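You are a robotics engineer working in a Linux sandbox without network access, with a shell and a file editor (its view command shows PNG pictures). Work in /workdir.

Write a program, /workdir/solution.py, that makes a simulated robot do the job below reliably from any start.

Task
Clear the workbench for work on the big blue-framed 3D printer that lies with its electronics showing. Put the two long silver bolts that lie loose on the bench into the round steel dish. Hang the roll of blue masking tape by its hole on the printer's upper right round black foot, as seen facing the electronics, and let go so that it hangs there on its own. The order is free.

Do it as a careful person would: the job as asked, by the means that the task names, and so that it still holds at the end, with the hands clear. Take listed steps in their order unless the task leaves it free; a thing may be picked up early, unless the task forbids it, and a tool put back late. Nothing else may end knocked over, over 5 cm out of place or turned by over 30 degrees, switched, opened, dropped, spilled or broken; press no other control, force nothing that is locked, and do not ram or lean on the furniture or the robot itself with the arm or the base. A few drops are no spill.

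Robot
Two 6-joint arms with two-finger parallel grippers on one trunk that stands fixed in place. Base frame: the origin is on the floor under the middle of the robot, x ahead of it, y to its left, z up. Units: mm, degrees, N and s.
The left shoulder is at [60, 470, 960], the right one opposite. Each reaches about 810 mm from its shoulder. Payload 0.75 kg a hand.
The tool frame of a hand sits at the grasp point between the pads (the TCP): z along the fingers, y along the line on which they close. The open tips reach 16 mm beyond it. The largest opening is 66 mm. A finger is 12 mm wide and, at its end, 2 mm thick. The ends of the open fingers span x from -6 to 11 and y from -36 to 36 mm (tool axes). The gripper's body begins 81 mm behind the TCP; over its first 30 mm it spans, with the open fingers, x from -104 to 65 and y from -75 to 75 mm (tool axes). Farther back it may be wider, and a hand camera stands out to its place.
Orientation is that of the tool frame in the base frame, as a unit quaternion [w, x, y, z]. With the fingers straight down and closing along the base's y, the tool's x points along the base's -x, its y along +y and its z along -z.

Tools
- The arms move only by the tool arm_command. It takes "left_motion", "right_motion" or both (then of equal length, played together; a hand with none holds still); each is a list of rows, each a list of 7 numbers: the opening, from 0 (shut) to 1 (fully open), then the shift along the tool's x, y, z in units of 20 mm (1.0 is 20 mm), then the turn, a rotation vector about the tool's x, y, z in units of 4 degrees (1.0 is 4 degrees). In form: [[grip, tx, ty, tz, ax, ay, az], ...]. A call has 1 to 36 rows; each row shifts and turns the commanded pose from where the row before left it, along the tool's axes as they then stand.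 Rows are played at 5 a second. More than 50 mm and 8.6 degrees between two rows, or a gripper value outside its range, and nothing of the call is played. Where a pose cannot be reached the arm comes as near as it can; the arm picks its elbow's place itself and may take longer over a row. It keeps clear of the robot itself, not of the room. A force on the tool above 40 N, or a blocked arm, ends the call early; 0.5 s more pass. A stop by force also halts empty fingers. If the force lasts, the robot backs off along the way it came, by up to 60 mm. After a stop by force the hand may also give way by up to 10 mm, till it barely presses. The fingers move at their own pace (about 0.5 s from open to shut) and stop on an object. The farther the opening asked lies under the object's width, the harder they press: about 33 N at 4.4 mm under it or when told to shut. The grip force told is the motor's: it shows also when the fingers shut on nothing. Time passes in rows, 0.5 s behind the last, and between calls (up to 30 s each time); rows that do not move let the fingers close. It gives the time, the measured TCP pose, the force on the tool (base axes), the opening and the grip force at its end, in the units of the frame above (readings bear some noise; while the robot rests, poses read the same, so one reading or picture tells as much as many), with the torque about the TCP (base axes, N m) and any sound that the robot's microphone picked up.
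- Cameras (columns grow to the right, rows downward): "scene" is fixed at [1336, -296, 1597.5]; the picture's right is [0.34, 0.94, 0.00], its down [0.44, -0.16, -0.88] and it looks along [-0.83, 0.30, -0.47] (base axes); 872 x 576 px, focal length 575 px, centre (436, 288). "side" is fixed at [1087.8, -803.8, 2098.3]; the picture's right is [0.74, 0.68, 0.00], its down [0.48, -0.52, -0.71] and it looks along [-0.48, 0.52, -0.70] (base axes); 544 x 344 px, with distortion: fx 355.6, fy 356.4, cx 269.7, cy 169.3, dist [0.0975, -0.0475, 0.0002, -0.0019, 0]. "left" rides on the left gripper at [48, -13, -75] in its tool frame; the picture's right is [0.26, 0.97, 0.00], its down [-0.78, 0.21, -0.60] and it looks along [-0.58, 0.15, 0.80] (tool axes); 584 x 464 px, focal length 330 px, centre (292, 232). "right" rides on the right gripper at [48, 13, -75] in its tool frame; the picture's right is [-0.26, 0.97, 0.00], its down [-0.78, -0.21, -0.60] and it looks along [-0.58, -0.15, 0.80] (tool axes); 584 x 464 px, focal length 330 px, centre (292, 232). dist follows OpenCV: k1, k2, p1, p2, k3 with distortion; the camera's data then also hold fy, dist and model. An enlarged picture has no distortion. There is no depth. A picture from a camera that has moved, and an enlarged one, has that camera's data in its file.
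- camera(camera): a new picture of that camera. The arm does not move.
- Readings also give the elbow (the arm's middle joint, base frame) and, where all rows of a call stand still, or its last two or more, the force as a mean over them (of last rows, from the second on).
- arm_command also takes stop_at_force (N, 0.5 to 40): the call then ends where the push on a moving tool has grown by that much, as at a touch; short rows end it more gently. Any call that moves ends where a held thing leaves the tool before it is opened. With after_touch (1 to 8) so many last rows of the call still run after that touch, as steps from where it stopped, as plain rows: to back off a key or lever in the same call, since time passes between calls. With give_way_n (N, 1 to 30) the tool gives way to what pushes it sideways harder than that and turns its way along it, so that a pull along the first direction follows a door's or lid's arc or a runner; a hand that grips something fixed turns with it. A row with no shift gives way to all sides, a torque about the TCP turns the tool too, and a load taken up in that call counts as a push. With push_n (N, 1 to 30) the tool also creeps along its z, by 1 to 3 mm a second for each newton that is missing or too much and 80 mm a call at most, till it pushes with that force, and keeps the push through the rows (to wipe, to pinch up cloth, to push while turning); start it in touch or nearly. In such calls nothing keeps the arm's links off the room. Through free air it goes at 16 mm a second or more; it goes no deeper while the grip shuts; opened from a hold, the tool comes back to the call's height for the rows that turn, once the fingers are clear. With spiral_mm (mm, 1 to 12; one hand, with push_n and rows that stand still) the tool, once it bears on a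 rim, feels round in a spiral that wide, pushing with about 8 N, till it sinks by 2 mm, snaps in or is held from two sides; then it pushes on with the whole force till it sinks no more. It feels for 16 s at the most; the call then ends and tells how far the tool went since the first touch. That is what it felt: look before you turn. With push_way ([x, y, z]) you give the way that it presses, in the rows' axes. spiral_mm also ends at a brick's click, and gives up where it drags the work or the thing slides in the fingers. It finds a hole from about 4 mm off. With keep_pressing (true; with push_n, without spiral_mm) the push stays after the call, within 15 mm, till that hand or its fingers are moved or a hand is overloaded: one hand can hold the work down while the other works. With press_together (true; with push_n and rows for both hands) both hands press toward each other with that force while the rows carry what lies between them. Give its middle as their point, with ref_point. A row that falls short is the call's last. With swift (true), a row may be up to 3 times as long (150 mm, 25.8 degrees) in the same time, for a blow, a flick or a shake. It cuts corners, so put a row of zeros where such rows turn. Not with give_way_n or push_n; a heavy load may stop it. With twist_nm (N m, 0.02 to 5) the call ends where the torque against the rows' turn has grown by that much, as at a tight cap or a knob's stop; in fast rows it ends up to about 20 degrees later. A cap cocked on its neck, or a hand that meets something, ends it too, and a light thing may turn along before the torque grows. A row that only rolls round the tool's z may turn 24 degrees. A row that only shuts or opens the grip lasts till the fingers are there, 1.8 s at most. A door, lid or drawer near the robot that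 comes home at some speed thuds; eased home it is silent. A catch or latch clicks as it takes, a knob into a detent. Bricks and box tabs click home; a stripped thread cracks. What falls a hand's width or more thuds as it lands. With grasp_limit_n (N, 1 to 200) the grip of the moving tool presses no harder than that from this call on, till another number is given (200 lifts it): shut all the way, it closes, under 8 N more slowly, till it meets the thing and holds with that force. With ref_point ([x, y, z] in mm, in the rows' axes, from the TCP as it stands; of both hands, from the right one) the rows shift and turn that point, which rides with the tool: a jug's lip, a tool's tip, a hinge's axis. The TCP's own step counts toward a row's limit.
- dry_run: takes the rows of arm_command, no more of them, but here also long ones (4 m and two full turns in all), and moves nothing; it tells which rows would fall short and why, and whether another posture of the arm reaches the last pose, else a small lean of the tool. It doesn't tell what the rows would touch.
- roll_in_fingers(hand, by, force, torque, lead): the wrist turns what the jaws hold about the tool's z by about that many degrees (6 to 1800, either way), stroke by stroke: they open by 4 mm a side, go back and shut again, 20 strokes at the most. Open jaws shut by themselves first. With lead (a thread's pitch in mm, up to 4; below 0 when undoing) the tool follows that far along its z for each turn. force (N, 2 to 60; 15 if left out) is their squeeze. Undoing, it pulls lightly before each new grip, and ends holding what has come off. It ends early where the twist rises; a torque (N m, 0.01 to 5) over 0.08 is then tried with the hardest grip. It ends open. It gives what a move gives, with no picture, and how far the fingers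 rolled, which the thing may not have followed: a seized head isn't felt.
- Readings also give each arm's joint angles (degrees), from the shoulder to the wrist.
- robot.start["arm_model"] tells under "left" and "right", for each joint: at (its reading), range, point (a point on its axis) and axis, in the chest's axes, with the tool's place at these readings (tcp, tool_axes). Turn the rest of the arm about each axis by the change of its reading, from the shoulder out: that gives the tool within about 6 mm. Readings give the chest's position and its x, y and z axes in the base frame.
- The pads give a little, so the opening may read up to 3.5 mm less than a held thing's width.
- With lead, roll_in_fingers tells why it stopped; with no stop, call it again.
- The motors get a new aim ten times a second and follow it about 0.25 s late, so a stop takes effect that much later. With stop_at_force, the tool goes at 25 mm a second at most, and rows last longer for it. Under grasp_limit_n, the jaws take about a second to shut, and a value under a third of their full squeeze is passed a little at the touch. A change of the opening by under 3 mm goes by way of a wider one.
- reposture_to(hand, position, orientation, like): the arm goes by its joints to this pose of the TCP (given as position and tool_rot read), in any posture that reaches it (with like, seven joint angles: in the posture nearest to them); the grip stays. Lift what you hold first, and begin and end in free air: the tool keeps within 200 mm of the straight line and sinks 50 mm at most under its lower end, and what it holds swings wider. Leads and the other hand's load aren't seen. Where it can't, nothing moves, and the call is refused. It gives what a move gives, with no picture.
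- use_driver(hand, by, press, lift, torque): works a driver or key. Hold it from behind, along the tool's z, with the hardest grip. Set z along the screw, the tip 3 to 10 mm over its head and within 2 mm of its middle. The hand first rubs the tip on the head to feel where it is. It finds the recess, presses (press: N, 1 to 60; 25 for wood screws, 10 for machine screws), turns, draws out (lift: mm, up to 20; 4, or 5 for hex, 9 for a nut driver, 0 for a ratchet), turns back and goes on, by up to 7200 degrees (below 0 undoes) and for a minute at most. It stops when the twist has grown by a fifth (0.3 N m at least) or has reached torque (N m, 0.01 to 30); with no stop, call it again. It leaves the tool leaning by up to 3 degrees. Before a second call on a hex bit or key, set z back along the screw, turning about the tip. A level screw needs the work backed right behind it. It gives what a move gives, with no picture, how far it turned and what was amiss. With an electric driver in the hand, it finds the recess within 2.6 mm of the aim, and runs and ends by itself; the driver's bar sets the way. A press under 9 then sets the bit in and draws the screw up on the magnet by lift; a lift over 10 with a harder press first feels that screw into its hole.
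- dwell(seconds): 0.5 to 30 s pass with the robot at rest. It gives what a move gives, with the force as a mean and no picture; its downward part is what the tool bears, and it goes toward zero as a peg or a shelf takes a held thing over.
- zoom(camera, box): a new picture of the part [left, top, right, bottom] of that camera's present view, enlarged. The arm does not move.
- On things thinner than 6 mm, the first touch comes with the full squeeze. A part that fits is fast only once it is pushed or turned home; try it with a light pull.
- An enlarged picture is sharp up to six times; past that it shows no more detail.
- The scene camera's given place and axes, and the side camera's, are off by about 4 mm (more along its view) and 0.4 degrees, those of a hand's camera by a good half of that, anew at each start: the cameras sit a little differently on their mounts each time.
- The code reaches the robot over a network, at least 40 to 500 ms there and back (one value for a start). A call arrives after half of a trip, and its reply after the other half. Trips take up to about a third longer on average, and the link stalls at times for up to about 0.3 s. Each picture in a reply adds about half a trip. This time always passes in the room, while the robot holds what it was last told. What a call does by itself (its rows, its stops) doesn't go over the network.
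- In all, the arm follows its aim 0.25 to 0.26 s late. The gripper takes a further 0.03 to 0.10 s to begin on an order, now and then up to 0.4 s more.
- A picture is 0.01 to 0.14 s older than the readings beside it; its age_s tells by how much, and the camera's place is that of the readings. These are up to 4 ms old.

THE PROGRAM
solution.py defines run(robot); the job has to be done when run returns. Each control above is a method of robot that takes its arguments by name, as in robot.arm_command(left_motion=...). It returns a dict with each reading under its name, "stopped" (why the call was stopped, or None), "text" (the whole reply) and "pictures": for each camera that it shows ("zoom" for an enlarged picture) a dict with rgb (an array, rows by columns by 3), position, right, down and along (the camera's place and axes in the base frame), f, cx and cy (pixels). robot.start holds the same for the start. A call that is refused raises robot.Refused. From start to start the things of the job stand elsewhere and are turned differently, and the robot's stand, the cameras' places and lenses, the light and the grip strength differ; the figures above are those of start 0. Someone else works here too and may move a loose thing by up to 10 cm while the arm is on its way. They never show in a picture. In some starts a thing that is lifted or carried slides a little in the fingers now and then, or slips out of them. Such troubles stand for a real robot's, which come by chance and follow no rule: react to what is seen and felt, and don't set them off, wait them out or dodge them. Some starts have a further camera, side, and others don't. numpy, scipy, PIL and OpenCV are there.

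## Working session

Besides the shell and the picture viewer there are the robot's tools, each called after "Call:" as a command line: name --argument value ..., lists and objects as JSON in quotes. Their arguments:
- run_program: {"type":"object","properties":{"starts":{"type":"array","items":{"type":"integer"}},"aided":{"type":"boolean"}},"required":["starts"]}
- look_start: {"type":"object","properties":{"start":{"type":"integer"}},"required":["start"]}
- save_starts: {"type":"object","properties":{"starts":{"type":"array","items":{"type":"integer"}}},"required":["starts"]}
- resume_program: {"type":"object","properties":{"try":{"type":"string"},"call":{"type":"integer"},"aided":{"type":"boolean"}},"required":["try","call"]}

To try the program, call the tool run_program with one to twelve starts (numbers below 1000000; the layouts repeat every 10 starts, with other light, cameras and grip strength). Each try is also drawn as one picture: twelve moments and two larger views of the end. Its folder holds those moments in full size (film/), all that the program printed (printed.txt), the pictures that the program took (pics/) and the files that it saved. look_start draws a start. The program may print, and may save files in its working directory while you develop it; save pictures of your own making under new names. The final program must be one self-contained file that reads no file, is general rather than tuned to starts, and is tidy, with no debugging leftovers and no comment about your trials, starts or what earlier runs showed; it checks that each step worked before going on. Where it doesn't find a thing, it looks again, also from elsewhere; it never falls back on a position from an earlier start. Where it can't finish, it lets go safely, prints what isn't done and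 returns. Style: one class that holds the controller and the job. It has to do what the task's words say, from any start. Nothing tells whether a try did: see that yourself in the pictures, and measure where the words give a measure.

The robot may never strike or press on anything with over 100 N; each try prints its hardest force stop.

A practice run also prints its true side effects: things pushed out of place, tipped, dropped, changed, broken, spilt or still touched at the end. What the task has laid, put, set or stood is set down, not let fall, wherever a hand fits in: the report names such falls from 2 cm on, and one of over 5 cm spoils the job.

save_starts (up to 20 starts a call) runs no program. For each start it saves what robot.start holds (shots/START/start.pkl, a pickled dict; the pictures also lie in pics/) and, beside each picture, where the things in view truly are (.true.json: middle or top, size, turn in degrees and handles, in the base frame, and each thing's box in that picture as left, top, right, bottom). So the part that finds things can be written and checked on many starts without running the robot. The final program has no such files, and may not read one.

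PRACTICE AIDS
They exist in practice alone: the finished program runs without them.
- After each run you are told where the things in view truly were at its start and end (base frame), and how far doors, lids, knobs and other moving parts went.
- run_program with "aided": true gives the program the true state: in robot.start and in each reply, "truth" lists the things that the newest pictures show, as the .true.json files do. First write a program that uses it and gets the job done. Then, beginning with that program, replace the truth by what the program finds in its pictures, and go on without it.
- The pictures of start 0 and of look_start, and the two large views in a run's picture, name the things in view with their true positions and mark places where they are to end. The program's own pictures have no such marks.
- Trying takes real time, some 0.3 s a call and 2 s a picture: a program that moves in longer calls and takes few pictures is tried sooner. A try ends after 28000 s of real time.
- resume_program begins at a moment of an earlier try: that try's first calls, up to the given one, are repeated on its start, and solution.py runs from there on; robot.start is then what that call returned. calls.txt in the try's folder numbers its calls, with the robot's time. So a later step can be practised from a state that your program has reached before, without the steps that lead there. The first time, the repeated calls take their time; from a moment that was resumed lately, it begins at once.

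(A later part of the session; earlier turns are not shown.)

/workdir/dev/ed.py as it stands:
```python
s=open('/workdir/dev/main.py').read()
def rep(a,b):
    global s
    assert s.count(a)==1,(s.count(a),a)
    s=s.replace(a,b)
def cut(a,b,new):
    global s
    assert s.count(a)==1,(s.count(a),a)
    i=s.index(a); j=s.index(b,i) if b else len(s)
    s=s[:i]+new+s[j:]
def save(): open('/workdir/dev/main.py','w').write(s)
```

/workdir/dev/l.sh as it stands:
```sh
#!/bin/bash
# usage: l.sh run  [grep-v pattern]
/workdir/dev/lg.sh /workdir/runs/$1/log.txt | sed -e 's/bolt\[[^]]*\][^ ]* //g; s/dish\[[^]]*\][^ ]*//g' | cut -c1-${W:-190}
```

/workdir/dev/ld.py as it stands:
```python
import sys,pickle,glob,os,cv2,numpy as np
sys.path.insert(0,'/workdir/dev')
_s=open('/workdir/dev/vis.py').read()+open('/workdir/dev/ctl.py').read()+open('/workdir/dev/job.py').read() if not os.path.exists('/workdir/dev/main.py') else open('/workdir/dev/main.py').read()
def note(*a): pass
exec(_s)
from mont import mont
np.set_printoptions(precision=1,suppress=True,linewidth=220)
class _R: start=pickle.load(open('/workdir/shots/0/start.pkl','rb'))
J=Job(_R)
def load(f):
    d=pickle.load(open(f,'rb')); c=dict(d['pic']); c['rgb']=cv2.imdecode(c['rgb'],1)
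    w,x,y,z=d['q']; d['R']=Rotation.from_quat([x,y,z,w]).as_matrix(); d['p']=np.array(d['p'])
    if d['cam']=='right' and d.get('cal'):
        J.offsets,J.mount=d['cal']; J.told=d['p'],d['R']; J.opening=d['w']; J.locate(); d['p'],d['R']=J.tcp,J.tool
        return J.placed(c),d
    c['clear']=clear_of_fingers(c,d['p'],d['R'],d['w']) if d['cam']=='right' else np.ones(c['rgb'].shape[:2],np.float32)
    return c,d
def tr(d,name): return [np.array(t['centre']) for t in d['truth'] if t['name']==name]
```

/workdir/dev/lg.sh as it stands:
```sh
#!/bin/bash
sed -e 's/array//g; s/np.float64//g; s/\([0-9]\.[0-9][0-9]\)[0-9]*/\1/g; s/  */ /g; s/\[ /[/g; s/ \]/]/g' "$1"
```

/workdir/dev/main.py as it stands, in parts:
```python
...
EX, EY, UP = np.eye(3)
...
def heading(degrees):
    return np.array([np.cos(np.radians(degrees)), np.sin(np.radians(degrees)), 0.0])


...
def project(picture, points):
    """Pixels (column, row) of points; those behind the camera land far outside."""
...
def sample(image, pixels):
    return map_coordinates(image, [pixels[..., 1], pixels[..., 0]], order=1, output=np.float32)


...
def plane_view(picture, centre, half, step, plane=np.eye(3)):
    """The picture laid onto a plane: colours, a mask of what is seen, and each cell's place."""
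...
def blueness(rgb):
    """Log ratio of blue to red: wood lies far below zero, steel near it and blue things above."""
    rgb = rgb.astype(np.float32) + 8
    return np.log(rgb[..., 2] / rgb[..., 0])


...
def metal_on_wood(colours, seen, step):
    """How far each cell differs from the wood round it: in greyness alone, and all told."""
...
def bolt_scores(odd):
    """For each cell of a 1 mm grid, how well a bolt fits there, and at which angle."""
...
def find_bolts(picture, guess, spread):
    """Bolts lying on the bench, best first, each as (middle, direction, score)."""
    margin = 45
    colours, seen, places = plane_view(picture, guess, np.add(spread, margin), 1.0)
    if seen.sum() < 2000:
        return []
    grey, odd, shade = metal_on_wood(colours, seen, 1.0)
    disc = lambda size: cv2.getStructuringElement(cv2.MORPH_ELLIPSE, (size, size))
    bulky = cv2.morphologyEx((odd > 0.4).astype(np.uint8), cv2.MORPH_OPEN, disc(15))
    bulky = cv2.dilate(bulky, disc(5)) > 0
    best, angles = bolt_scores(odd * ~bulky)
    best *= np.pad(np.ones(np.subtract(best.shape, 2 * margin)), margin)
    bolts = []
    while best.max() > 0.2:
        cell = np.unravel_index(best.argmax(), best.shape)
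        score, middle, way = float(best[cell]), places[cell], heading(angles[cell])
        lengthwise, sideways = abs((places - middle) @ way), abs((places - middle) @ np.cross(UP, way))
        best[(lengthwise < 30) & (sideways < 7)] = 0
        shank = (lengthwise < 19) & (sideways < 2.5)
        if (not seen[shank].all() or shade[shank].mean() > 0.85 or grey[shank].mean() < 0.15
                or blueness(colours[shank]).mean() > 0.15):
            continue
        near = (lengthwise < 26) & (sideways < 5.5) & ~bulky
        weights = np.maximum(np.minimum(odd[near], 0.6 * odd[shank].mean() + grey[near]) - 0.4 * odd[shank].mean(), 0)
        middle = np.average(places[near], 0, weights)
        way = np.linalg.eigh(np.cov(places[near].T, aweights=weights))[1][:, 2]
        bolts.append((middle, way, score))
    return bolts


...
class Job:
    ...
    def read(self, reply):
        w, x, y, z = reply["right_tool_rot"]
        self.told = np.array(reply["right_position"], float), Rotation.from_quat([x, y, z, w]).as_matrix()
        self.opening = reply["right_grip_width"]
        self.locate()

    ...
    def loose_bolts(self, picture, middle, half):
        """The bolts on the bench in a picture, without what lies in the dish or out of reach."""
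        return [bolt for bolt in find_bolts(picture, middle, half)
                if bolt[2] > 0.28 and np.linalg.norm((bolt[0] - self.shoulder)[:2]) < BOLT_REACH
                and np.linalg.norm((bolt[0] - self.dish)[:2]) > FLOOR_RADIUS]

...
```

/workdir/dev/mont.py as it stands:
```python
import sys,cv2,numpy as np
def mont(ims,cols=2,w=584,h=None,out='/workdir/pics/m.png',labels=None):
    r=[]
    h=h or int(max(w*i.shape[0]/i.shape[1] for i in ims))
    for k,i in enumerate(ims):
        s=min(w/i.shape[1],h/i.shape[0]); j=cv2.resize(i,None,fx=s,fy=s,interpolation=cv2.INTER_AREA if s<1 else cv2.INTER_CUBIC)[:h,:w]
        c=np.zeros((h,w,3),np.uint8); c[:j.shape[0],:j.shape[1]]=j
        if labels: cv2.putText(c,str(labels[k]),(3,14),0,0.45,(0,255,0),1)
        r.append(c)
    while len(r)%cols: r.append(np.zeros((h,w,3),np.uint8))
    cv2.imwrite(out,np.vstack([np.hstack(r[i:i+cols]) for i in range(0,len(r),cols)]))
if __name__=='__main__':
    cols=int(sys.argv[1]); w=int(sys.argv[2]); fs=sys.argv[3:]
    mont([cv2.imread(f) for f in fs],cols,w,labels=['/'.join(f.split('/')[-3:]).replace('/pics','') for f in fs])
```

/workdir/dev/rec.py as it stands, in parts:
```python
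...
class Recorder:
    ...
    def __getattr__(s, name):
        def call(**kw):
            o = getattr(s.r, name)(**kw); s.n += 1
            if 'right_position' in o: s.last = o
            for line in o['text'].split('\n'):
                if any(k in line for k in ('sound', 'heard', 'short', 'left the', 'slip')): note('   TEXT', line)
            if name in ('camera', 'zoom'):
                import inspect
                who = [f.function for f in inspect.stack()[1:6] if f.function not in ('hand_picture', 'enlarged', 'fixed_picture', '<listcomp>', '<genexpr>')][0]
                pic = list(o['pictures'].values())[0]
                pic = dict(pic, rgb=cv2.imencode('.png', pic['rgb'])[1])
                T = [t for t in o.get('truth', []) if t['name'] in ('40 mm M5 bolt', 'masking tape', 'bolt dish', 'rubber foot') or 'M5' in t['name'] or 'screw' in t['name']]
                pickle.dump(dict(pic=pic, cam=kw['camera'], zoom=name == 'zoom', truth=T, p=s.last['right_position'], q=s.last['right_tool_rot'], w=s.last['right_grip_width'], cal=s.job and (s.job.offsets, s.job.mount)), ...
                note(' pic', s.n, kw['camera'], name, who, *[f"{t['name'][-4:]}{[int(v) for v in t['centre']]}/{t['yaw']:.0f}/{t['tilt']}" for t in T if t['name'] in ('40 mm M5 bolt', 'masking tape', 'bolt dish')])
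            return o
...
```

```bash
cd /workdir/dev; ./l.sh 012_start102 | awk '/tape grasp/{f=1} f{print} /askew/{exit}' | sed -e 's/stopped in row \([0-9]*\).*limit at \([0-9]*\) N.*one/\1 \2/' | cut -c1-150; ./l.sh 012_start102 | grep -A9 'place 10.26' | cut -c1-150;  ./l.sh 012_start10 | grep -E 'search bolts|overviews' | cut -c1-170 | sed -n 14,34p; ls ../runs/012_start102/*pick_tape*
```

```text
 tape grasp 40.0 24 20
 move 40 p [512. -112.9 962.9] err [5. -3.7 2.3] [0.3 -0.6 -0.3] F [-19.0, -12.3, -5.4] w 41.9 q [35 30 68 11 59 151] t 79.8
 pic 41 right camera pick_tape  tape[570, -100, 857]/-90/0
 tape (([563. , -103.7, 870.5]), 0.67)
 move 10 p [519.5 -93.1 898.3] err [3.2 -0.6 0.7] [0.2 -0.3 -0.1] F [-13.0, -10.9, 0.8] w 41.9 q [36 37 68 12 52 151] t 82.8
 pic 43 right camera pick_tape  tape[542, -39, 857]/-91/0
 tape None
 move 4 p [515.5 -95.8 925.3] err [1.3 1.6 4.2] [0.4 -0.6 0.] F [20.2, 13.7, -2.3] w 41.9 q [36 34 69 12 54 151] t 84.5
 move 23 p [297.8 -470.5 1165.2] err [-2.9 -0.9 7.2] [0.3 -1.8 0.] F [10.4, 0.0, 7.0] w 41.9 q [0 -20 90 0 109 0] t 91.5
 pic 46 scene zoom overviews  tape[542, -39, 857]/-91/0
 pic 47 scene zoom overviews  tape[542, -39, 857]/-91/0
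 pic 48 scene zoom overviews  tape[542, -39, 857]/-91/0
 pic 49 scene zoom overviews  tape[542, -39, 857]/-91/0
 pic 50 scene zoom overviews  tape[542, -39, 857]/-91/0
 pic 51 scene zoom overviews  tape[542, -39, 857]/-91/0
 search find_tape [(([544.9, -38. , 869.4]), 1.0), (([544.9, -38. , 869.4]), 1.0)]
 tape grasp 40.0 24 20
 move 22 p [489.1 -47.3 953.3] err [-0.5 1.4 -6.7] [-0.3 0.5 0.2] F [-15.5, -14.8, -2.6] w 41.9 q [41 38 57 11 64 153] t 99.4
 pic 53 right camera pick_tape  tape[542, -39, 857]/-91/0
 tape (([534.9, -43. , 870.2]), 0.65)
 move 9 p [488. -37.1 894.9] err [0.6 -0.6 -2.7] [-0.3 -0. -0.2] F [4.7, 3.0, 6.8] w 41.9 q [42 41 62 11 55 152] t 102.1
 pic 55 right camera pick_tape  tape[542, -39, 857]/-91/0
 tape (([534.6, -42.8, 869.9]), 0.38)
 move 6 p [491.3 -28.8 862.5] err [0.2 -1.3 -3.1] [-0.5 0.1 -0.2] F [-13.2, -13.0, 2.0] w 41.9 q [43 45 61 11 52 152] t 104.3
 pic 57 right camera pick_tape  tape[542, -39, 857]/-91/0
 tape (([534.8, -43. , 869.9]), 0.30)
 grip 0.0 w 17.7 p [491.4 -27.5 862.7]
 STOP 11 40 [-2.7, -3.4, -0.3]
 STOP 5 40 [0.7, 0.1, -0.6]
 STOP 5 40 [-0.4, 0.7, -0.1]
 STOP 5 40 [2.4, 1.1, 1.7]
 move 4 p [464.2 -56.7 927.8] err [1.5 1.3 6.5] [0.8 -0.8 -0.3] F [14.8, 13.8, -3.8] w 17.7 q [42 36 64 11 63 155] t 114.5
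 move 6 p [491.5 -27.7 928.8] err [0.3 -0.1 3.2] [0.1 -0.1 -0.3] F [-19.7, -19.5, -2.6] w 17.7 q [43 42 55 10 61 154] t 116.5
 STOP 11 40 [-0.1, -0.2, 0.2]
 move 13 p [515.4 -32.3 928.5] err [24.1 -4.7 64.9] [4.1 -4.6 -2.] F [-0.1, -0.2, 0.2] w 17.7 q [41 41 58 11 53 152] t 119.2
 grip 42.0 w 41.9 p [514.6 -32.9 929.3]
 move 23 p [295. -470.9 1163.2] err [-5.7 -1.3 5.2] [1.3 -0.9 -0.1] F [9.0, 0.5, 6.2] w 41.9 q [-1 -20 91 1 109 -1] t 128.0
 pic 68 scene zoom overviews  tape[562, -48, 857]/-95/0
 pic 69 scene zoom overviews  tape[562, -48, 857]/-95/0
 pic 70 scene zoom overviews  tape[562, -48, 857]/-95/0
 pic 71 scene zoom overviews  tape[562, -48, 857]/-95/0
 pic 72 scene zoom overviews  tape[562, -48, 857]/-95/0
 pic 73 scene zoom overviews  tape[562, -48, 857]/-95/0
 search find_tape [(([565.5, -46.5, 869.2]), 1.0)]
 tape grasp 37.56 28 20
 move 21 p [512.8 -71.9 955.] err [-5.6 5.4 -4.2] [-0.7 0.1 0.8] F [-20.9, -14.6, -3.8] w 41.9 q [34 42 50 23 73 122] t 134.0
 pic 75 right camera pick_tape  tape[562, -48, 857]/-95/0
 tape (([555.7, -51.6, 870.2]), 0.69)
 move 9 p [506.8 -60.1 897.] err [-2.4 3.5 0.1] [-0.3 0.1 0.6] F [6.3, 2.7, 5.8] w 41.9 q [36 44 57 25 63 119] t 136.7
 pic 77 right camera pick_tape  tape[562, -48, 857]/-95/0
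 tape (([555.9, -51.7, 869.9]), 0.45)
 move 6 p [504.6 -54. 859.4] err [-5.2 0. -5.6] [-0.7 0.8 0.4] F [-19.6, -14.8, 2.3] w 41.8 q [36 48 58 25 60 118] t 138.9
 move 3 p [508.8 -52.5 864.] err [-1. 1.5 -0.9] [-0.1 -0.1 -0.1] F [3.9, 3.3, -5.8] w 41.9 q [36 47 58 25 59 118] t 140.2
 pic 80 right camera pick_tape  tape[562, -48, 857]/-95/0
 tape (([555.7, -51.7, 870.5]), 0.32)
 grip 0.0 w 18.4 p [510.2 -52.5 866.4]
 move 12 p [506.2 -72.7 933.3] err [-3.3 0.8 -3.1] [-0.2 0.1 -0.3] F [10.3, 7.1, -5.7] w 18.4 q [35 40 58 24 66 120] t 145.0
 pic 83 right camera measure_hold  tape[560, -66, 926]/-92/1
 held [26.9 1.5 15.8 0.2 46.7] 0.94
 move 51 p [207.5 55.7 1235.2] err [-7.6 1.7 1.7] [0. -0.7 0.1] F [1.8, -19.4, -11.0] w 18.0 q [94 17 65 -77 71 149] t 157.4
 pic 86 right camera measure_hold  tape[225, 79, 1278]/-82/87
 held [18.9 1.6 16.1 -0.2 46.6] 0.88
 askew 0 26.56
 place 10.26 {'az': 90, 'mid': ([36., -0.]), 'tilt': 20, 'pitch': 0, 'lean': (16.18), 'ease': (29.61), 'inside': (2.84), 'bolt': (8.01), 'pads': (9.93
 move 12 p [634.9 -284.8 919.5] err [-0.2 1.2 -1.3] [-0.7 0. 0.2] F [17.9, 3.4, -2.2] w 5.2 q [14 38 63 12 56 -84] t 287.7
 pic 163 right camera lay_bolt  tape[287, 91, 1261]/-92/95
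 dish [603.6 -282.4 889.2] 0.0
 move 16 p [555.4 -307.4 1068.5] err [-1.3 0.2 -0.3] [-0.6 -0.3 -0.] F [-2.6, -1.5, -9.6] w 5.1 q [17 27 50 3 92 -2] t 291.9
 pic 165 right camera inspect_dish  tape[287, 91, 1261]/-92/95
 dish (([603.6, -282.5, 889.1]), np.float32(0.86))
 pic 166 right camera inspect_dish  tape[287, 91, 1261]/-92/95
 pic 167 right zoom inspect_dish  tape[287, 91, 1261]/-92/95
 place 10.41 {'az': 90, 'mid': ([36., -0.]), 'tilt': 20, 'pitch': 0, 'lean': (16.18), 'ease': (29.62), 'inside': (2.84), 'bolt': (10.00), 'pads': (9.4
 pic 71 scene zoom overviews  tape[287, 93, 1261]/-97/95
 pic 72 scene zoom overviews  tape[287, 93, 1261]/-97/95
 pic 73 scene zoom overviews  tape[287, 93, 1261]/-97/95
 pic 74 scene zoom overviews  tape[287, 93, 1261]/-97/95
 pic 75 scene zoom overviews  tape[287, 93, 1261]/-97/95
 search bolts [(([560.4, -463.2, 848.4]), ([-0.9, -0.4, 0.]), 0.61), (([405.7, 103.8, 848.4]), ([-1., 0., -0.]), 0.35), (([556. , -464.8, 848.4]), ([-1. , -0.3, 0.]), 0.3
 pic 93 scene zoom overviews  tape[287, 93, 1261]/-97/95
 pic 94 scene zoom overviews  tape[287, 93, 1261]/-97/95
 pic 95 scene zoom overviews  tape[287, 93, 1261]/-97/95
 pic 96 scene zoom overviews  tape[287, 93, 1261]/-97/95
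 pic 97 scene zoom overviews  tape[287, 93, 1261]/-97/95
 pic 98 scene zoom overviews  tape[287, 93, 1261]/-97/95
 search bolts [(([406.2, 103.8, 848.4]), ([-1., 0., 0.]), 0.40)]
 pic 105 scene zoom overviews  tape[287, 93, 1261]/-97/95
 pic 106 scene zoom overviews  tape[287, 93, 1261]/-97/95
 pic 107 scene zoom overviews  tape[287, 93, 1261]/-97/95
 pic 108 scene zoom overviews  tape[287, 93, 1261]/-97/95
 pic 109 scene zoom overviews  tape[287, 93, 1261]/-97/95
 pic 110 scene zoom overviews  tape[287, 93, 1261]/-97/95
 search bolts [(([406.5, 104. , 848.4]), ([-1., 0., 0.]), 0.52)]
 pic 117 scene zoom overviews  tape[287, 93, 1261]/-97/95
../runs/012_start102/041_right_pick_tape.pkl
../runs/012_start102/043_right_pick_tape.pkl
../runs/012_start102/053_right_pick_tape.pkl
../runs/012_start102/055_right_pick_tape.pkl
../runs/012_start102/057_right_pick_tape.pkl
../runs/012_start102/075_right_pick_tape.pkl
../runs/012_start102/077_right_pick_tape.pkl
../runs/012_start102/080_right_pick_tape.pkl
```

```bash
cd /workdir/dev; cat try4.py; for r in 009_start17 009_start10 009_start12; do echo $r; ./l.sh $r | grep -E '^(==|--| ?held| ?grip 0|[A-Z]| STOP)' | sed -e 's/stopped in row \([0-9]*\).*: the \([a-z]* [a-z]*\).*/\1 \2/' | awk '/held \[/{gsub(/\[/,"");printf " h%s",$2; next} /grip 0/{printf " w%s",$4; next} {printf "\n%s", substr($0,1,80)}'; echo; done
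```

```text
def run(robot):
    robot = Recorder(robot); j = robot.job = Job(robot)
    sc = dict(robot.start['pictures']['scene']); sc['clear'] = np.ones(sc['rgb'].shape[:2], np.float32)
    pr = find_printer(sc)[0]; j.foot = np.array([pr[0], pr[1], 855]) + FOOT_FROM_CORNER
    j.tape = find_tape(sc, np.array([560, -220, 870.]), (220, 350), leeway=1, tilt_leeway=.5)[0]
    note('cal', j.calibrate())
    tape = find_tape(j.hand_picture(), j.tape, (100, 100))[0]
    for lean, depth in ((40, 17), (40, 11), (30, 17), (30, 12), (20, 17), (40, 20), (35, 14)):
        az = bearing(tape - j.shoulder) + 20; Rg = leaning(az, lean, True); j.grip = 40
        grasp = lambda t, h: np.array([*t[:2], 870]) - 47 * Rg[:, 1] - Rg @ TIP + (h - depth) * UP + 0.5 * depth * np.tan(np.radians(lean)) * heading(az)
        j.swing((grasp(tape, 90) - 30 * heading(az), Rg))
        for h in (35, 0):
            tape = find_tape(j.hand_picture(), tape, (100, 100))[0]
            j.glide(grasp(tape, h) - h * 0.3 * heading(az), Rg, pace=15)
        j.set_grip(0); start = j.tcp.copy()
        c = np.array([10, 47, 0.0]); n = np.array([np.sin(np.radians(lean)), 0, -np.cos(np.radians(lean))])
        def held(tag):
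            nonlocal c, n
            t = find_tape(j.hand_picture(), j.tcp + j.tool @ c, (16, 16), j.tool @ n, 6, 10)
            if t: c, n = j.tool.T @ (t[0] - j.tcp), j.tool.T @ t[1]
            note('HELD', lean, depth, tag, 't', robot.last['t'], 'w', j.opening, robot.last['right_grip_force'], t and (c, round(np.degrees(np.arctan2(n[0], -n[2])), 1), round(n[1] * 57.3, 1), 'deep', round((c - TIP) @ n, 1), t[2]))
        held('shut'); j.glide(j.tcp + 60 * UP - 25 * heading(az), pace=12); held('lift')
        al = np.radians(40); R = turn(-20 * EX) @ axes([np.cos(al), np.sin(al), 0], np.array([-np.sin(al), np.cos(al), 0]))
        mid = (np.array([450, -170, 1020.]), turn(-45 * EX) @ R)
        j.swing(mid); held('mid'); j.swing((np.array([430, -130, 1030.]), R)); held('up'); robot.dwell(seconds=8); j.set_grip(0); held('wait')
        j.swing(mid)
        if j.opening < 8:
            j.swing(j.home); sc = j.fixed_picture('scene', np.array([560, -220, 870.]), np.array([220, 350, 10])); tape = find_tape(sc, np.array([560, -220, 870.]), (220, 350), leeway=1, tilt_leeway=.5)[0]; continue
        Rd = turn(np.degrees(np.cross(Rg @ n, UP))) @ Rg; tape = np.array([545, -110, 870.])
        j.swing((tape + 40 * UP - Rd @ c, Rd)); held('back'); j.glide(tape - Rd @ c, Rd, pace=8, touching=True); j.set_grip(44); j.glide(j.tcp + 70 * UP - 25 * heading(az), pace=12)
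009_start17
 w20.2
HELD 40 17 shut t 57.5 w 20.2 32.6 (([3.3, 44.5, -5.1]), (40.1), (-0.3), 'deep',
HELD 40 17 lift t 60.8 w 18.8 32.6 (([5.3, 46.2, -0.5]), (31.6), (1.3), 'deep', 
HELD 40 17 mid t 68.3 w 18.8 32.7 (([5. , 45.5, -0.6]), (32.1), (1.3), 'deep', (
HELD 40 17 up t 85.9 w 18.9 32.8 (([4.9, 46.1, -0.7]), (31.2), (0.5), 'deep', (1 w18.9
HELD 40 17 wait t 96.3 w 18.9 32.8 (([4.8, 46.3, -0.9]), (31.1), (0.4), 'deep', 
HELD 40 17 back t 121.2 w 18.3 32.8 (([6.2, 46. , -1.4]), (28.3), (-0.8), 'deep' w18.7
HELD 40 11 shut t 138.3 w 18.7 33.2 (([4.6, 46.3, 3.1]), (40.3), (-0.2), 'deep',
 STOP 11 held thing
HELD 40 11 lift t 142.0 w 0.1 23.0 None
HELD 40 11 mid t 149.5 w 0.1 23.8 None
HELD 40 11 up t 167.2 w 0.1 23.5 None w0.1
HELD 40 11 wait t 177.6 w 0.1 23.7 None w18.7
HELD 30 17 shut t 215.6 w 18.7 33.2 (([5.9, 45.7, -3.9]), (30.3), (-1.0), 'deep'
HELD 30 17 lift t 218.9 w 18.7 33.2 (([6.1, 46.2, -2.7]), (27.5), (-0.5), 'deep'
HELD 30 17 mid t 226.2 w 18.2 33.1 (([6. , 45.4, -2.7]), (27.9), (-0.6), 'deep',
HELD 30 17 up t 243.8 w 18.2 33.1 (([5.8, 45.6, -2.8]), (24.1), (-1.7), 'deep',  w18.2
HELD 30 17 wait t 254.2 w 18.2 33.3 (([6. , 46.2, -3.1]), (23.8), (-2.0), 'deep'
HELD 30 17 back t 279.1 w 17.4 32.8 (([6.1, 46.3, -3.7]), (17.6), (-2.5), 'deep' w17.7
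HELD 30 12 shut t 295.8 w 17.7 32.9 (([5.3, 46. , 4.3]), (30.6), (-0.4), 'deep',
HELD 30 12 lift t 299.1 w 17.7 33.1 (([5.3, 46.2, 4.2]), (30.3), (-0.4), 'deep',
HELD 30 12 mid t 306.4 w 17.6 32.6 (([6.5, 45.6, 2.5]), (29.6), (-2.9), 'deep', 
HELD 30 12 up t 324.0 w 17.5 33.0 (([6. , 45.5, 2.4]), (28.6), (-4.4), 'deep', ( w17.5
HELD 30 12 wait t 334.4 w 17.5 33.2 (([5.8, 45.7, 2.2]), (28.1), (-4.4), 'deep',
HELD 30 12 back t 359.5 w 17.4 32.7 (([6.4, 45.8, 2.6]), (28.3), (-3.7), 'deep', w17.7
HELD 20 17 shut t 376.4 w 17.7 33.0 (([5.5, 46.1, -1.8]), (20.3), (-1.2), 'deep'
HELD 20 17 lift t 379.7 w 17.7 32.6 (([5. , 45.7, -2.2]), (20.4), (-1.6), 'deep'
HELD 20 17 mid t 387.2 w 17.0 32.8 (([0.6, 42.2, 6.9]), (32.1), (23.8), 'deep', 
HELD 20 17 up t 404.8 w 16.0 32.7 (([-0.6, 42.7, 19.5]), (22.7), (16.7), 'deep', w16.0
HELD 20 17 wait t 415.3 w 16.0 33.0 (([-0.6, 42.5, 19.]), (19.7), (17.4), 'deep'
HELD 20 17 back t 439.7 w 15.9 33.1 None w20.8
HELD 40 20 shut t 457.4 w 20.8 33.6 (([4. , 43.2, -9.1]), (40.1), (-0.7), 'deep'
HELD 40 20 lift t 460.8 w 20.8 33.0 (([3.9, 43.1, -9.5]), (40.1), (-0.7), 'deep'
HELD 40 20 mid t 468.3 w 20.8 32.7 (([2.9, 42.4, -8.7]), (40.1), (-0.7), 'deep',
HELD 40 20 up t 485.8 w 19.9 32.9 (([3.2, 44.1, -7.]), (35.6), (-0.6), 'deep', ( w19.9
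HELD 40 20 wait t 496.2 w 19.9 32.8 (([3.6, 44.2, -6.7]), (35.5), (-0.6), 'deep'
HELD 40 20 back t 521.1 w 19.8 33.4 (([4.1, 44.8, -6.9]), (35.0), (-0.4), 'deep' w16.7
HELD 35 14 shut t 537.6 w 16.7 33.6 (([3.8, 44.5, -1.4]), (35.3), (-0.5), 'deep'
HELD 35 14 lift t 540.9 w 16.7 33.0 (([3.7, 44.7, -1.5]), (35.1), (-0.6), 'deep'
HELD 35 14 mid t 548.4 w 16.5 32.4 (([3.5, 44.4, -0.7]), (32.7), (-0.9), 'deep',
HELD 35 14 up t 566.1 w 16.5 33.2 (([3.3, 44.9, -0.8]), (32.6), (-1.1), 'deep',  w16.5
HELD 35 14 wait t 576.5 w 16.5 33.0 (([3.5, 44.8, -0.7]), (32.2), (-1.2), 'deep'
HELD 35 14 back t 601.4 w 16.3 33.0 (([4.1, 44.9, -0.9]), (31.8), (-1.1), 'deep'
009_start10
 w19.8
HELD 40 17 shut t 60.6 w 19.8 32.4 (([3.7, 44.7, -4.1]), (39.9), (-0.6), 'deep',
HELD 40 17 lift t 64.1 w 18.7 33.3 (([4.3, 44.9, -2.5]), (37.7), (0.0), 'deep', 
HELD 40 17 mid t 71.9 w 17.5 33.4 (([6.2, 44. , -3.9]), (33.5), (-3.6), 'deep', 
HELD 40 17 up t 90.0 w 17.5 33.2 (([5.9, 44.6, -3.3]), (31.7), (-3.6), 'deep', ( w17.5
HELD 40 17 wait t 100.8 w 17.5 32.6 (([5.9, 44.6, -3.]), (31.7), (-3.6), 'deep',
HELD 40 17 back t 126.4 w 15.8 33.0 (([5.8, 44.7, -1.5]), (22.8), (-3.3), 'deep' w17.9
HELD 40 11 shut t 145.2 w 17.9 33.0 (([3.8, 44.8, 0.2]), (40.2), (-1.0), 'deep',
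HELD 40 11 lift t 148.8 w 17.9 33.2 (([3.8, 44.7, 0.2]), (40.0), (-1.0), 'deep',
HELD 40 11 mid t 156.6 w 16.9 33.3 (([3.9, 44.3, 0.2]), (38.3), (-1.4), 'deep', 
HELD 40 11 up t 174.6 w 16.9 32.9 (([3.8, 44.8, 0.6]), (37.6), (-1.4), 'deep', ( w16.9
HELD 40 11 wait t 185.4 w 16.9 32.8 (([3.9, 44.9, 0.3]), (37.2), (-2.1), 'deep',
HELD 40 11 back t 210.8 w 16.9 33.3 (([4.5, 44.7, 0.7]), (36.9), (-1.7), 'deep', w18.1
HELD 30 17 shut t 229.6 w 18.1 33.1 (([5.5, 45. , -4.3]), (30.0), (-1.3), 'deep'
 STOP 9 held thing
HELD 30 17 lift t 232.7 w 0.2 25.6 None
HELD 30 17 mid t 240.2 w 0.2 25.7 None
HELD 30 17 up t 258.2 w 0.2 25.4 None w0.2
HELD 30 17 wait t 268.9 w 0.2 25.4 None w16.1
HELD 30 12 shut t 308.3 w 16.1 33.4 (([4.5, 45.2, 1.2]), (31.1), (-1.5), 'deep',
HELD 30 12 lift t 311.9 w 16.1 32.8 (([4.2, 45.3, 1.4]), (30.9), (-1.6), 'deep',
HELD 30 12 mid t 319.6 w 15.9 32.8 (([4.9, 44.7, 1.8]), (29.8), (-1.7), 'deep', 
HELD 30 12 up t 337.7 w 15.8 33.3 (([5., 45., 2.]), (28.6), (-2.4), 'deep', (11. w15.8
HELD 30 12 wait t 348.5 w 15.8 32.7 (([4.7, 45. , 2.]), (28.4), (-2.5), 'deep', 
HELD 30 12 back t 374.2 w 15.6 33.0 (([5. , 45.1, 2.1]), (28.5), (-2.4), 'deep', w15.6
HELD 20 17 shut t 393.3 w 15.6 33.3 (([4.2, 44.9, -3.7]), (20.9), (-1.8), 'deep'
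HELD 20 17 lift t 396.8 w 15.5 33.0 (([4.4, 45.3, -4.3]), (20.8), (-2.2), 'deep'
HELD 20 17 mid t 404.6 w 15.5 32.6 (([4.4, 44.6, -4.]), (21.1), (-1.7), 'deep', 
HELD 20 17 up t 422.6 w 15.1 33.2 (([2.8, 45.4, -1.4]), (15.4), (-4.8), 'deep',  w15.1
HELD 20 17 wait t 433.4 w 15.1 33.7 (([2.5, 45.4, -0.8]), (15.2), (-4.0), 'deep'
HELD 20 17 back t 459.0 w 15.1 33.2 (([5.1, 45.4, 1.9]), (10.1), (-4.1), 'deep', w19.3
HELD 40 20 shut t 477.8 w 19.3 33.2 (([4.3, 42.7, -8.1]), (40.4), (-0.7), 'deep'
HELD 40 20 lift t 481.3 w 19.0 32.8 (([4.4, 43.3, -7.7]), (39.8), (-0.5), 'deep'
HELD 40 20 mid t 488.9 w 18.2 33.3 (([4.7, 42.9, -7.4]), (36.3), (-1.8), 'deep',
HELD 40 20 up t 507.0 w 18.1 33.3 (([4.8, 43.5, -7.1]), (35.6), (-1.9), 'deep',  w18.1
HELD 40 20 wait t 517.8 w 18.1 33.5 (([4.6, 43.3, -7.2]), (35.4), (-1.9), 'deep'
HELD 40 20 back t 543.5 w 16.7 33.0 (([5.3, 44.5, -6.2]), (28.1), (-2.7), 'deep' w16.2
HELD 35 14 shut t 562.3 w 16.2 33.0 (([3.4, 44.9, 0.2]), (35.9), (-0.4), 'deep',
HELD 35 14 lift t 565.9 w 16.1 33.1 (([3.8, 44.7, 0.5]), (35.6), (-0.6), 'deep',
HELD 35 14 mid t 573.4 w 16.1 32.8 (([3.6, 44.5, -0.3]), (36.6), (-0.4), 'deep',
HELD 35 14 up t 591.6 w 16.1 33.0 (([3.4, 44.6, 0.7]), (35.4), (-0.7), 'deep', ( w16.1
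HELD 35 14 wait t 602.4 w 16.1 32.8 (([3.3, 45. , 0.5]), (35.3), (-0.6), 'deep',
HELD 35 14 back t 627.9 w 15.3 33.2 (([4.3, 45.2, 1.]), (28.7), (-1.5), 'deep', 
009_start12
 w19.3
HELD 40 17 shut t 57.3 w 19.3 21.7 (([4. , 45.4, -3.1]), (40.1), (-0.4), 'deep',
HELD 40 17 lift t 60.2 w 18.7 21.8 (([4.3, 45.7, -2.5]), (39.1), (-0.4), 'deep',
HELD 40 17 mid t 67.3 w 18.3 22.2 (([4.9, 45.5, -3.2]), (37.4), (-1.5), 'deep', 
HELD 40 17 up t 84.3 w 17.8 21.8 (([4.3, 45.8, -1.4]), (33.9), (-1.5), 'deep', ( w17.8
HELD 40 17 wait t 94.2 w 17.8 22.0 (([4. , 45.5, -1.2]), (33.8), (-1.4), 'deep',
HELD 40 17 back t 118.3 w 16.8 21.5 (([5.1, 45.7, -1.5]), (26.9), (-2.2), 'deep' w17.8
HELD 40 11 shut t 133.1 w 17.8 22.0 (([3.4, 46.1, 4.1]), (40.6), (-0.1), 'deep',
HELD 40 11 lift t 136.0 w 17.8 21.8 (([3.3, 45.9, 4.3]), (40.5), (-0.1), 'deep',
HELD 40 11 mid t 143.2 w 17.3 22.0 (([6.5, 45.6, 2.]), (37.9), (-6.3), 'deep', (
HELD 40 11 up t 160.0 w 17.2 22.0 (([6.1, 45.6, 2.2]), (36.2), (-6.8), 'deep', ( w17.2
HELD 40 11 wait t 169.9 w 17.2 22.1 (([6.2, 45.6, 2.1]), (36.1), (-6.5), 'deep',
HELD 40 11 back t 194.1 w 16.9 22.0 (([6.5, 45.2, 2.4]), (35.4), (-5.8), 'deep', w17.5
HELD 30 17 shut t 209.2 w 17.5 22.8 (([4.8, 45.5, -2.5]), (30.6), (-1.0), 'deep'
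HELD 30 17 lift t 212.1 w 17.5 21.8 (([4.7, 45.6, -2.4]), (30.6), (-1.1), 'deep'
HELD 30 17 mid t 219.0 w 17.4 21.8 (([4.4, 45.9, -3.3]), (32.1), (-1.4), 'deep',
HELD 30 17 up t 236.1 w 17.4 21.8 (([4. , 46.2, -1.9]), (30.4), (-1.0), 'deep',  w17.4
HELD 30 17 wait t 245.9 w 17.4 21.1 (([4.3, 46.2, -2.3]), (30.5), (-1.0), 'deep'
HELD 30 17 back t 270.0 w 16.7 21.6 (([4.8, 45.8, -1.8]), (27.2), (-1.1), 'deep' w17.5
HELD 30 12 shut t 284.8 w 17.5 22.0 (([5.8, 46.1, 2.7]), (30.5), (-1.3), 'deep',
HELD 30 12 lift t 287.7 w 17.4 21.5 (([5.3, 46. , 2.2]), (30.5), (-1.2), 'deep',
HELD 30 12 mid t 294.7 w 17.1 21.9 (([4.2, 46. , 3.]), (30.0), (-1.1), 'deep', (
HELD 30 12 up t 311.5 w 16.9 21.8 (([4.9, 45.6, 2.6]), (29.3), (-2.4), 'deep', ( w16.9
HELD 30 12 wait t 321.4 w 16.9 21.4 (([5. , 46. , 2.1]), (29.1), (-2.6), 'deep',
HELD 30 12 back t 345.5 w 16.7 22.3 (([5.5, 45.8, 2.]), (30.5), (-2.8), 'deep',  w16.8
HELD 20 17 shut t 360.6 w 16.8 21.6 (([5.4, 45.9, -1.5]), (20.9), (-1.2), 'deep'
HELD 20 17 lift t 363.5 w 16.8 21.6 (([5.5, 46. , -1.2]), (20.7), (-1.4), 'deep'
HELD 20 17 mid t 370.6 w 16.8 22.0 (([6. , 46.2, -4.]), (25.2), (-1.6), 'deep', 
HELD 20 17 up t 387.5 w 16.7 21.8 (([4.9, 46. , -1.3]), (20.4), (-2.1), 'deep',  w16.7
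HELD 20 17 wait t 397.4 w 16.7 22.3 (([4.6, 45.9, -1.1]), (20.5), (-1.6), 'deep'
HELD 20 17 back t 421.4 w 16.7 22.0 (([5.5, 46. , -1.4]), (20.5), (-1.7), 'deep' w17.8
HELD 40 20 shut t 436.9 w 17.8 22.3 (([3.5, 45.3, -4.1]), (41.0), (-0.2), 'deep'
HELD 40 20 lift t 439.8 w 17.8 22.2 (([3.5, 45.1, -4.1]), (40.9), (-0.3), 'deep'
HELD 40 20 mid t 447.0 w 17.1 22.2 (([3. , 45.6, -4.1]), (38.7), (-1.0), 'deep',
HELD 40 20 up t 463.9 w 15.9 22.2 (([3.6, 45.9, -2.3]), (29.5), (-2.3), 'deep',  w15.9
HELD 40 20 wait t 473.8 w 15.9 22.0 (([3.9, 45.7, -2.1]), (29.3), (-2.5), 'deep'
HELD 40 20 back t 498.0 w 15.6 22.0 (([4.6, 45.6, -1.8]), (27.3), (-2.2), 'deep' w16.2
HELD 35 14 shut t 512.9 w 16.2 22.6 (([3.6, 45.6, -0.1]), (35.5), (-1.1), 'deep'
HELD 35 14 lift t 515.8 w 16.2 22.2 (([3.4, 45.5, -0.1]), (35.3), (-0.9), 'deep'
HELD 35 14 mid t 522.9 w 15.6 22.3 None
HELD 35 14 up t 539.8 w 15.5 21.8 (([4.4, 46.1, 3.1]), (15.7), (-2.6), 'deep', ( w15.5
HELD 35 14 wait t 549.7 w 15.5 21.9 (([4.3, 46.2, 2.8]), (15.3), (-3.0), 'deep',
HELD 35 14 back t 573.8 w 15.5 21.9 (([1. , 46.1, 5.1]), (16.8), (-4.3), 'deep',
```

```bash
cd /workdir/dev; ./l.sh 012_start102 | grep -A1 'lay_bolt' | grep -v '^--' | paste - - | cut -c1-120;./l.sh 012_start103 | grep -A1 'lay_bolt' | grep -v '^--' | paste - - | cut -c1-120; ls ../runs/012_start10/ | grep -E '^(07[0-5]|09[3-8])' | tr '\n' ' '; cat > t20.py <<'E'
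from ld import *
import sys
ims=[]
for a in sys.argv[1:]:
    if '_' in a: run=a; continue
    c,d=load(glob.glob(f'/workdir/runs/{run}/{int(a):03d}_*.pkl')[0]); im=c['rgb'].copy()
    edge=cv2.Canny((c['clear']*255).astype(np.uint8),50,100)>0; im[edge]=(255,0,255)
    cv2.putText(im,a,(5,20),0,0.7,(255,255,0),2)
    ims.append(im)
mont([i[...,::-1] for i in ims],int(os.environ.get('C',3 if len(ims)>4 else 2)),int(os.environ.get('W',440)))
E
python3 t20.py 012_start102 163 167 012_start10 94 95 012_start102 57 83
```

```text
 pic 120 right camera lay_bolt  tape[287, 91, 1261]/-92/95	 dish [602.8 -283.2 887.8] 0.94
 pic 163 right camera lay_bolt  tape[287, 91, 1261]/-92/95	 dish [603.6 -282.4 889.2] 0.0
 pic 169 right camera lay_bolt  tape[287, 91, 1261]/-92/95	 dish [603.6 -282.5 889.1] 0.0
 pic 175 right camera lay_bolt  tape[287, 91, 1261]/-92/95	 dish [603.7 -282.5 888.8] 0.0
 pic 204 right camera lay_bolt  tape[287, 91, 1261]/-92/95	 dish [603.7 -282.5 889.] 0.0
 pic 210 right camera lay_bolt  tape[287, 91, 1261]/-92/95	 dish [611.3 -274.2 889.9] 0.32
 pic 216 right camera lay_bolt  tape[287, 91, 1261]/-92/95	 dish [603.7 -281.4 887.8] 0.79
 pic 106 right camera lay_bolt  tape[287, 142, 1261]/-93/95	 dish [617.2 -231.1 889.3] 0.35
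 pic 112 right camera lay_bolt  tape[287, 142, 1261]/-93/95	 dish [617.4 -231.4 888.7] 0.36
 pic 119 right camera lay_bolt  tape[287, 142, 1261]/-93/95	 dish [613.1 -236.2 888.] 0.96
 pic 143 right camera lay_bolt  tape[287, 142, 1261]/-93/95	 dish [612.5 -235.6 887.5] 0.85
070_sceneZ_overviews.pkl 071_sceneZ_overviews.pkl 072_sceneZ_overviews.pkl 073_sceneZ_overviews.pkl 074_sceneZ_overviews.pkl 075_sceneZ_overviews.pkl 093_sceneZ_overviews.pkl 094_sceneZ_overviews.pkl 095_sceneZ_overviews.pkl 096_sceneZ_overviews.pkl 097_sceneZ_overviews.pkl 098_sceneZ_overviews.pkl 
```

View /workdir/pics/m.png

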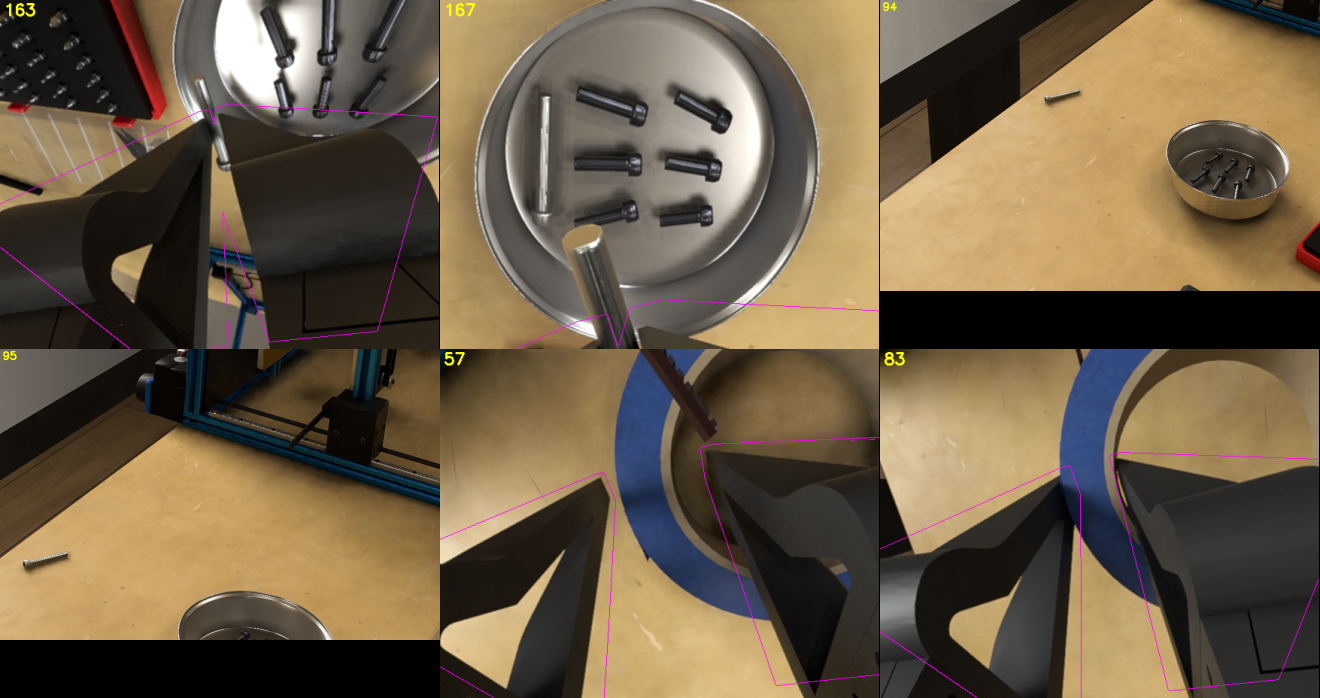

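```bash
cd /workdir/dev; cat > t23.py <<'E'
from ld import *
c,d=load(glob.glob('/workdir/runs/012_start10/094_*.pkl')[0]); print(tr(d,'40 mm M5 bolt'))
g=np.array([440,-250,848.4]); print(find_bolts(c,g,(115,125)))
colours,seen,places=plane_view(c,g,np.add((115,125),45),1.0)
grey,odd,shade=metal_on_wood(colours,seen,1.0)
disc=lambda size: cv2.getStructuringElement(cv2.MORPH_ELLIPSE,(size,size))
bulky=cv2.dilate(cv2.morphologyEx((odd>0.4).astype(np.uint8),cv2.MORPH_OPEN,disc(15)),disc(5))>0
best,ang=bolt_scores(odd*~bulky); cell=np.unravel_index(best[45:-45,45:-45].argmax(),best[45:-45,45:-45].shape); cell=(cell[0]+45,cell[1]+45); print(best[cell],places[cell],ang[cell])
m,w=places[cell],heading(ang[cell]); sh=(abs((places-m)@w)<19)&(abs((places-m)@np.cross(UP,w))<2.5); print(shade[sh].mean(),grey[sh].mean(),blueness(colours[sh]).mean(),seen[sh].all())
f=lambda a:np.repeat(np.clip(a*255,0,255).astype(np.uint8)[...,None],3,2)
mont([colours[...,::-1],f(grey),f(odd*~bulky)],3,400)
E
python3 t23.py
```

```text
[array([ 615., -319.,  863.]), array([ 384., -249.,  849.])]
[]
0.5729965 [ 380.  -257.   848.4] 63.0
0.8512919 0.10178717 -0.56458735 True
```

View /workdir/pics/m.png

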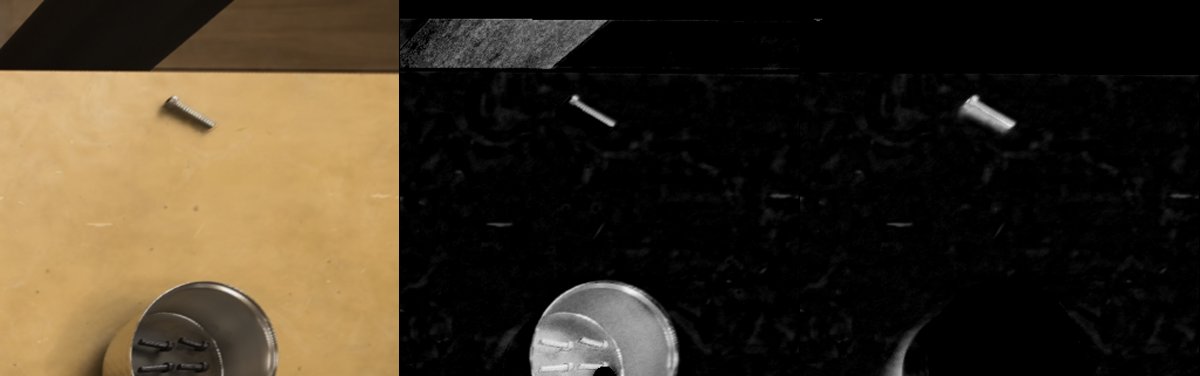

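```bash
cd /workdir/dev; python3 - <<'E'
exec(open('/workdir/dev/ed.py').read())
rep('''        lengthwise, sideways = abs((places - middle) @ way), abs((places - middle) @ np.cross(UP, way))
        best[(lengthwise < 30) & (sideways < 7)] = 0
        shank = (lengthwise < 19) & (sideways < 2.5)
        if (not seen[shank].all() or shade[shank].mean() > 0.85 or grey[shank].mean() < 0.15
                or blueness(colours[shank]).mean() > 0.15):
            continue
        near = (lengthwise < 26) & (sideways < 5.5) & ~bulky
''','''        lengthwise, sideways = abs((places - middle) @ way), (places - middle) @ np.cross(UP, way)
        best[(lengthwise < 30) & (abs(sideways) < 7)] = 0
        shank = (lengthwise < 19) & (abs(sideways) < 2.5)
        gleam = max(((lengthwise < 19) & (abs(sideways - aside) < 1.5) for aside in range(-4, 5)), key=lambda strip: grey[strip].mean())
        if (not seen[shank].all() or shade[gleam].mean() > 0.85 or grey[gleam].mean() < 0.2
                or blueness(colours[gleam]).mean() > 0.15):
            continue
        note('    cand', middle, score, shade[gleam].mean(), grey[gleam].mean(), blueness(colours[gleam]).mean()) if 0 else 0  #dbg
        near = (lengthwise < 26) & (abs(sideways) < 5.5) & ~bulky
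''')
save()
E
cat > evb.py <<'E'
from ld import *
from multiprocessing import Pool
OFF={0:(0,0),2:(0,0),5:(50,0),7:(50,100)}
def one(f):
    c,d=load(f); st=int(f.split('start')[1].split('/')[0]); o=np.array([*OFF.get(st%10,(0,50)),0.])
    J.foot=o+[288,91,1281]; J.dish=o+[610,-280,887]
    B=[b for b in tr(d,'40 mm M5 bolt') if b[2]<853]
    if d['cam']=='right':
        if 'pick_bolt' in f:
            if not B: return []
            g=min(B,key=lambda b:np.linalg.norm(b-d['p'])); 
            if np.linalg.norm((g-d['p'])[:2])>110: return []
            half=(120,120)
        else: g=c['position']+(c['along']-0.35*c['down'])*(848-c['position'][2])/(c['along']-0.35*c['down'])[2]; half=(170,170)
    else:
        h,w=c['rgb'].shape[:2]; r=c['along']+c['right']*(w/2-c['cx'])/c['f']+c['down']*(h/2-c['cy'])/c['f']; g=c['position']+r*(848-c['position'][2])/r[2]
        T=[np.array([x,y,848.4]) for x in (440,660) for y in (-490,-250,-10)]; g=min(T,key=lambda t:np.linalg.norm(t-g)); half=(115,125)
    g=np.array([*g[:2],848.4]); F=J.loose_bolts(c,g,half); out=[]; tag=f.split('runs/')[1][:-4]
    for b in B:
        px=project(c,b+np.array([[0,0,0],[20,0,0],[-20,0,0],[0,20,0],[0,-20,0]]))
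        if (abs(b-g)[:2]<np.array(half)-15).all() and sample(c['clear'],px).min()>0.99:
            m=[x for x in F if np.linalg.norm(x[0]-b)<25]
            out.append(('hit',tag,d['cam'],m[0][2]) if m else ('miss',tag,d['cam'],b))
    for x in F:
        if all(np.linalg.norm(x[0]-b)>25 for b in B): out.append(('false',tag,d['cam'],x[0],round(x[2],2)))
    return out
if __name__=='__main__':
    fs=[f for p in sys.argv[1:] for f in glob.glob(f'/workdir/runs/{p}*/*.pkl') if 'overviews' in f or 'pick_bolt' in f]
    R=sum(Pool(os.cpu_count()).map(one,fs),[])
    for cam in ('scene','side','right'):
        h=[r[3] for r in R if r[0]=='hit' and r[2]==cam]; print(cam,'hits',len(h),np.round(np.percentile(h,[0,10,50]),2).tolist() if h else '')
    seen=set()
    for r in R:
        if r[0]!='hit':
            k=(r[0],r[1].split('/')[0],r[2],*np.round(r[3][:2]/20))
            if k not in seen: print(*r)
            seen.add(k)
E
nproc; time python3 evb.py 011 012
```

```text
2
scene hits 131 [0.41, 0.53, 0.69]
side hits 45 [0.52, 0.52, 0.62]
right hits 49 [0.5, 0.57, 0.64]
miss 011_start16/009_sceneZ_overviews scene [ 368. -238.  849.]
false 011_start7/017_right_overviews right [ 401.1 -283.7  848.4] 0.52
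false 012_start10/072_sceneZ_overviews scene [405.7 103.8 848.4] 0.35
false 012_start10/133_sceneZ_overviews scene [412.3 103.6 848.4] 0.39
false 012_start27/213_right_overviews right [ 746.4 -603.8  848.4] 0.35
real	3m6.848s
user	5m58.448s
sys	0m2.822s
```

```bash
cd /workdir/dev; cat > t24.py <<'E'
from ld import *
ims=[]
for f,g in (('011_start16/009',(368,-238)),('011_start7/017',(401,-284)),('012_start27/213',(746,-604))):
    c,d=load(glob.glob(f'/workdir/runs/{f}_*.pkl')[0]); print(tr(d,'40 mm M5 bolt'))
    g=np.array([*g,848.4]); colours,seen,places=plane_view(c,g,70,0.5); ims.append(colours[...,::-1]); print(find_bolts(c,g,(40,40)))
mont(ims,3,300)
E
python3 t24.py; ./l.sh 011_start7 | grep -n 'pic 1[57] ' ; grep 'pic 1[579] ' ../runs/011_start7/log.txt
```

```text
[array([ 514., -337.,  849.]), array([ 368., -238.,  849.])]
[(array([ 379.6, -239.6,  848.4]), array([-1. ,  0.1, -0. ]), 0.25594425201416016)]
[array([ 487., -319.,  849.]), array([ 450., -211.,  849.])]
[(array([ 401.5, -282.1,  848.4]), array([-0., -1.,  0.]), 0.5058815479278564)]
[array([ 487., -319.,  849.]), array([ 450., -211.,  849.])]
[(array([ 746.4, -603.9,  848.4]), array([-1. , -0.2,  0. ]), 0.3618927001953125)]
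18: pic 15 side zoom overviews  tape[620, 0, 857]/-90/0
21: pic 17 right camera overviews  tape[620, 0, 857]/-90/0
 pic 15 side zoom overviews bolt[487, -319, 849]/179/0 dish[660, -180, 866]/-90/0 bolt[450, -211, 849]/40/0 tape[620, 0, 857]/-90/0
 pic 17 right camera overviews bolt[487, -319, 849]/179/0 dish[660, -180, 866]/-90/0 bolt[450, -211, 849]/40/0 tape[620, 0, 857]/-90/0
 pic 19 right camera overviews bolt[487, -319, 849]/179/0 dish[660, -180, 866]/-90/0 bolt[450, -211, 849]/40/0 tape[620, 0, 857]/-90/0
```

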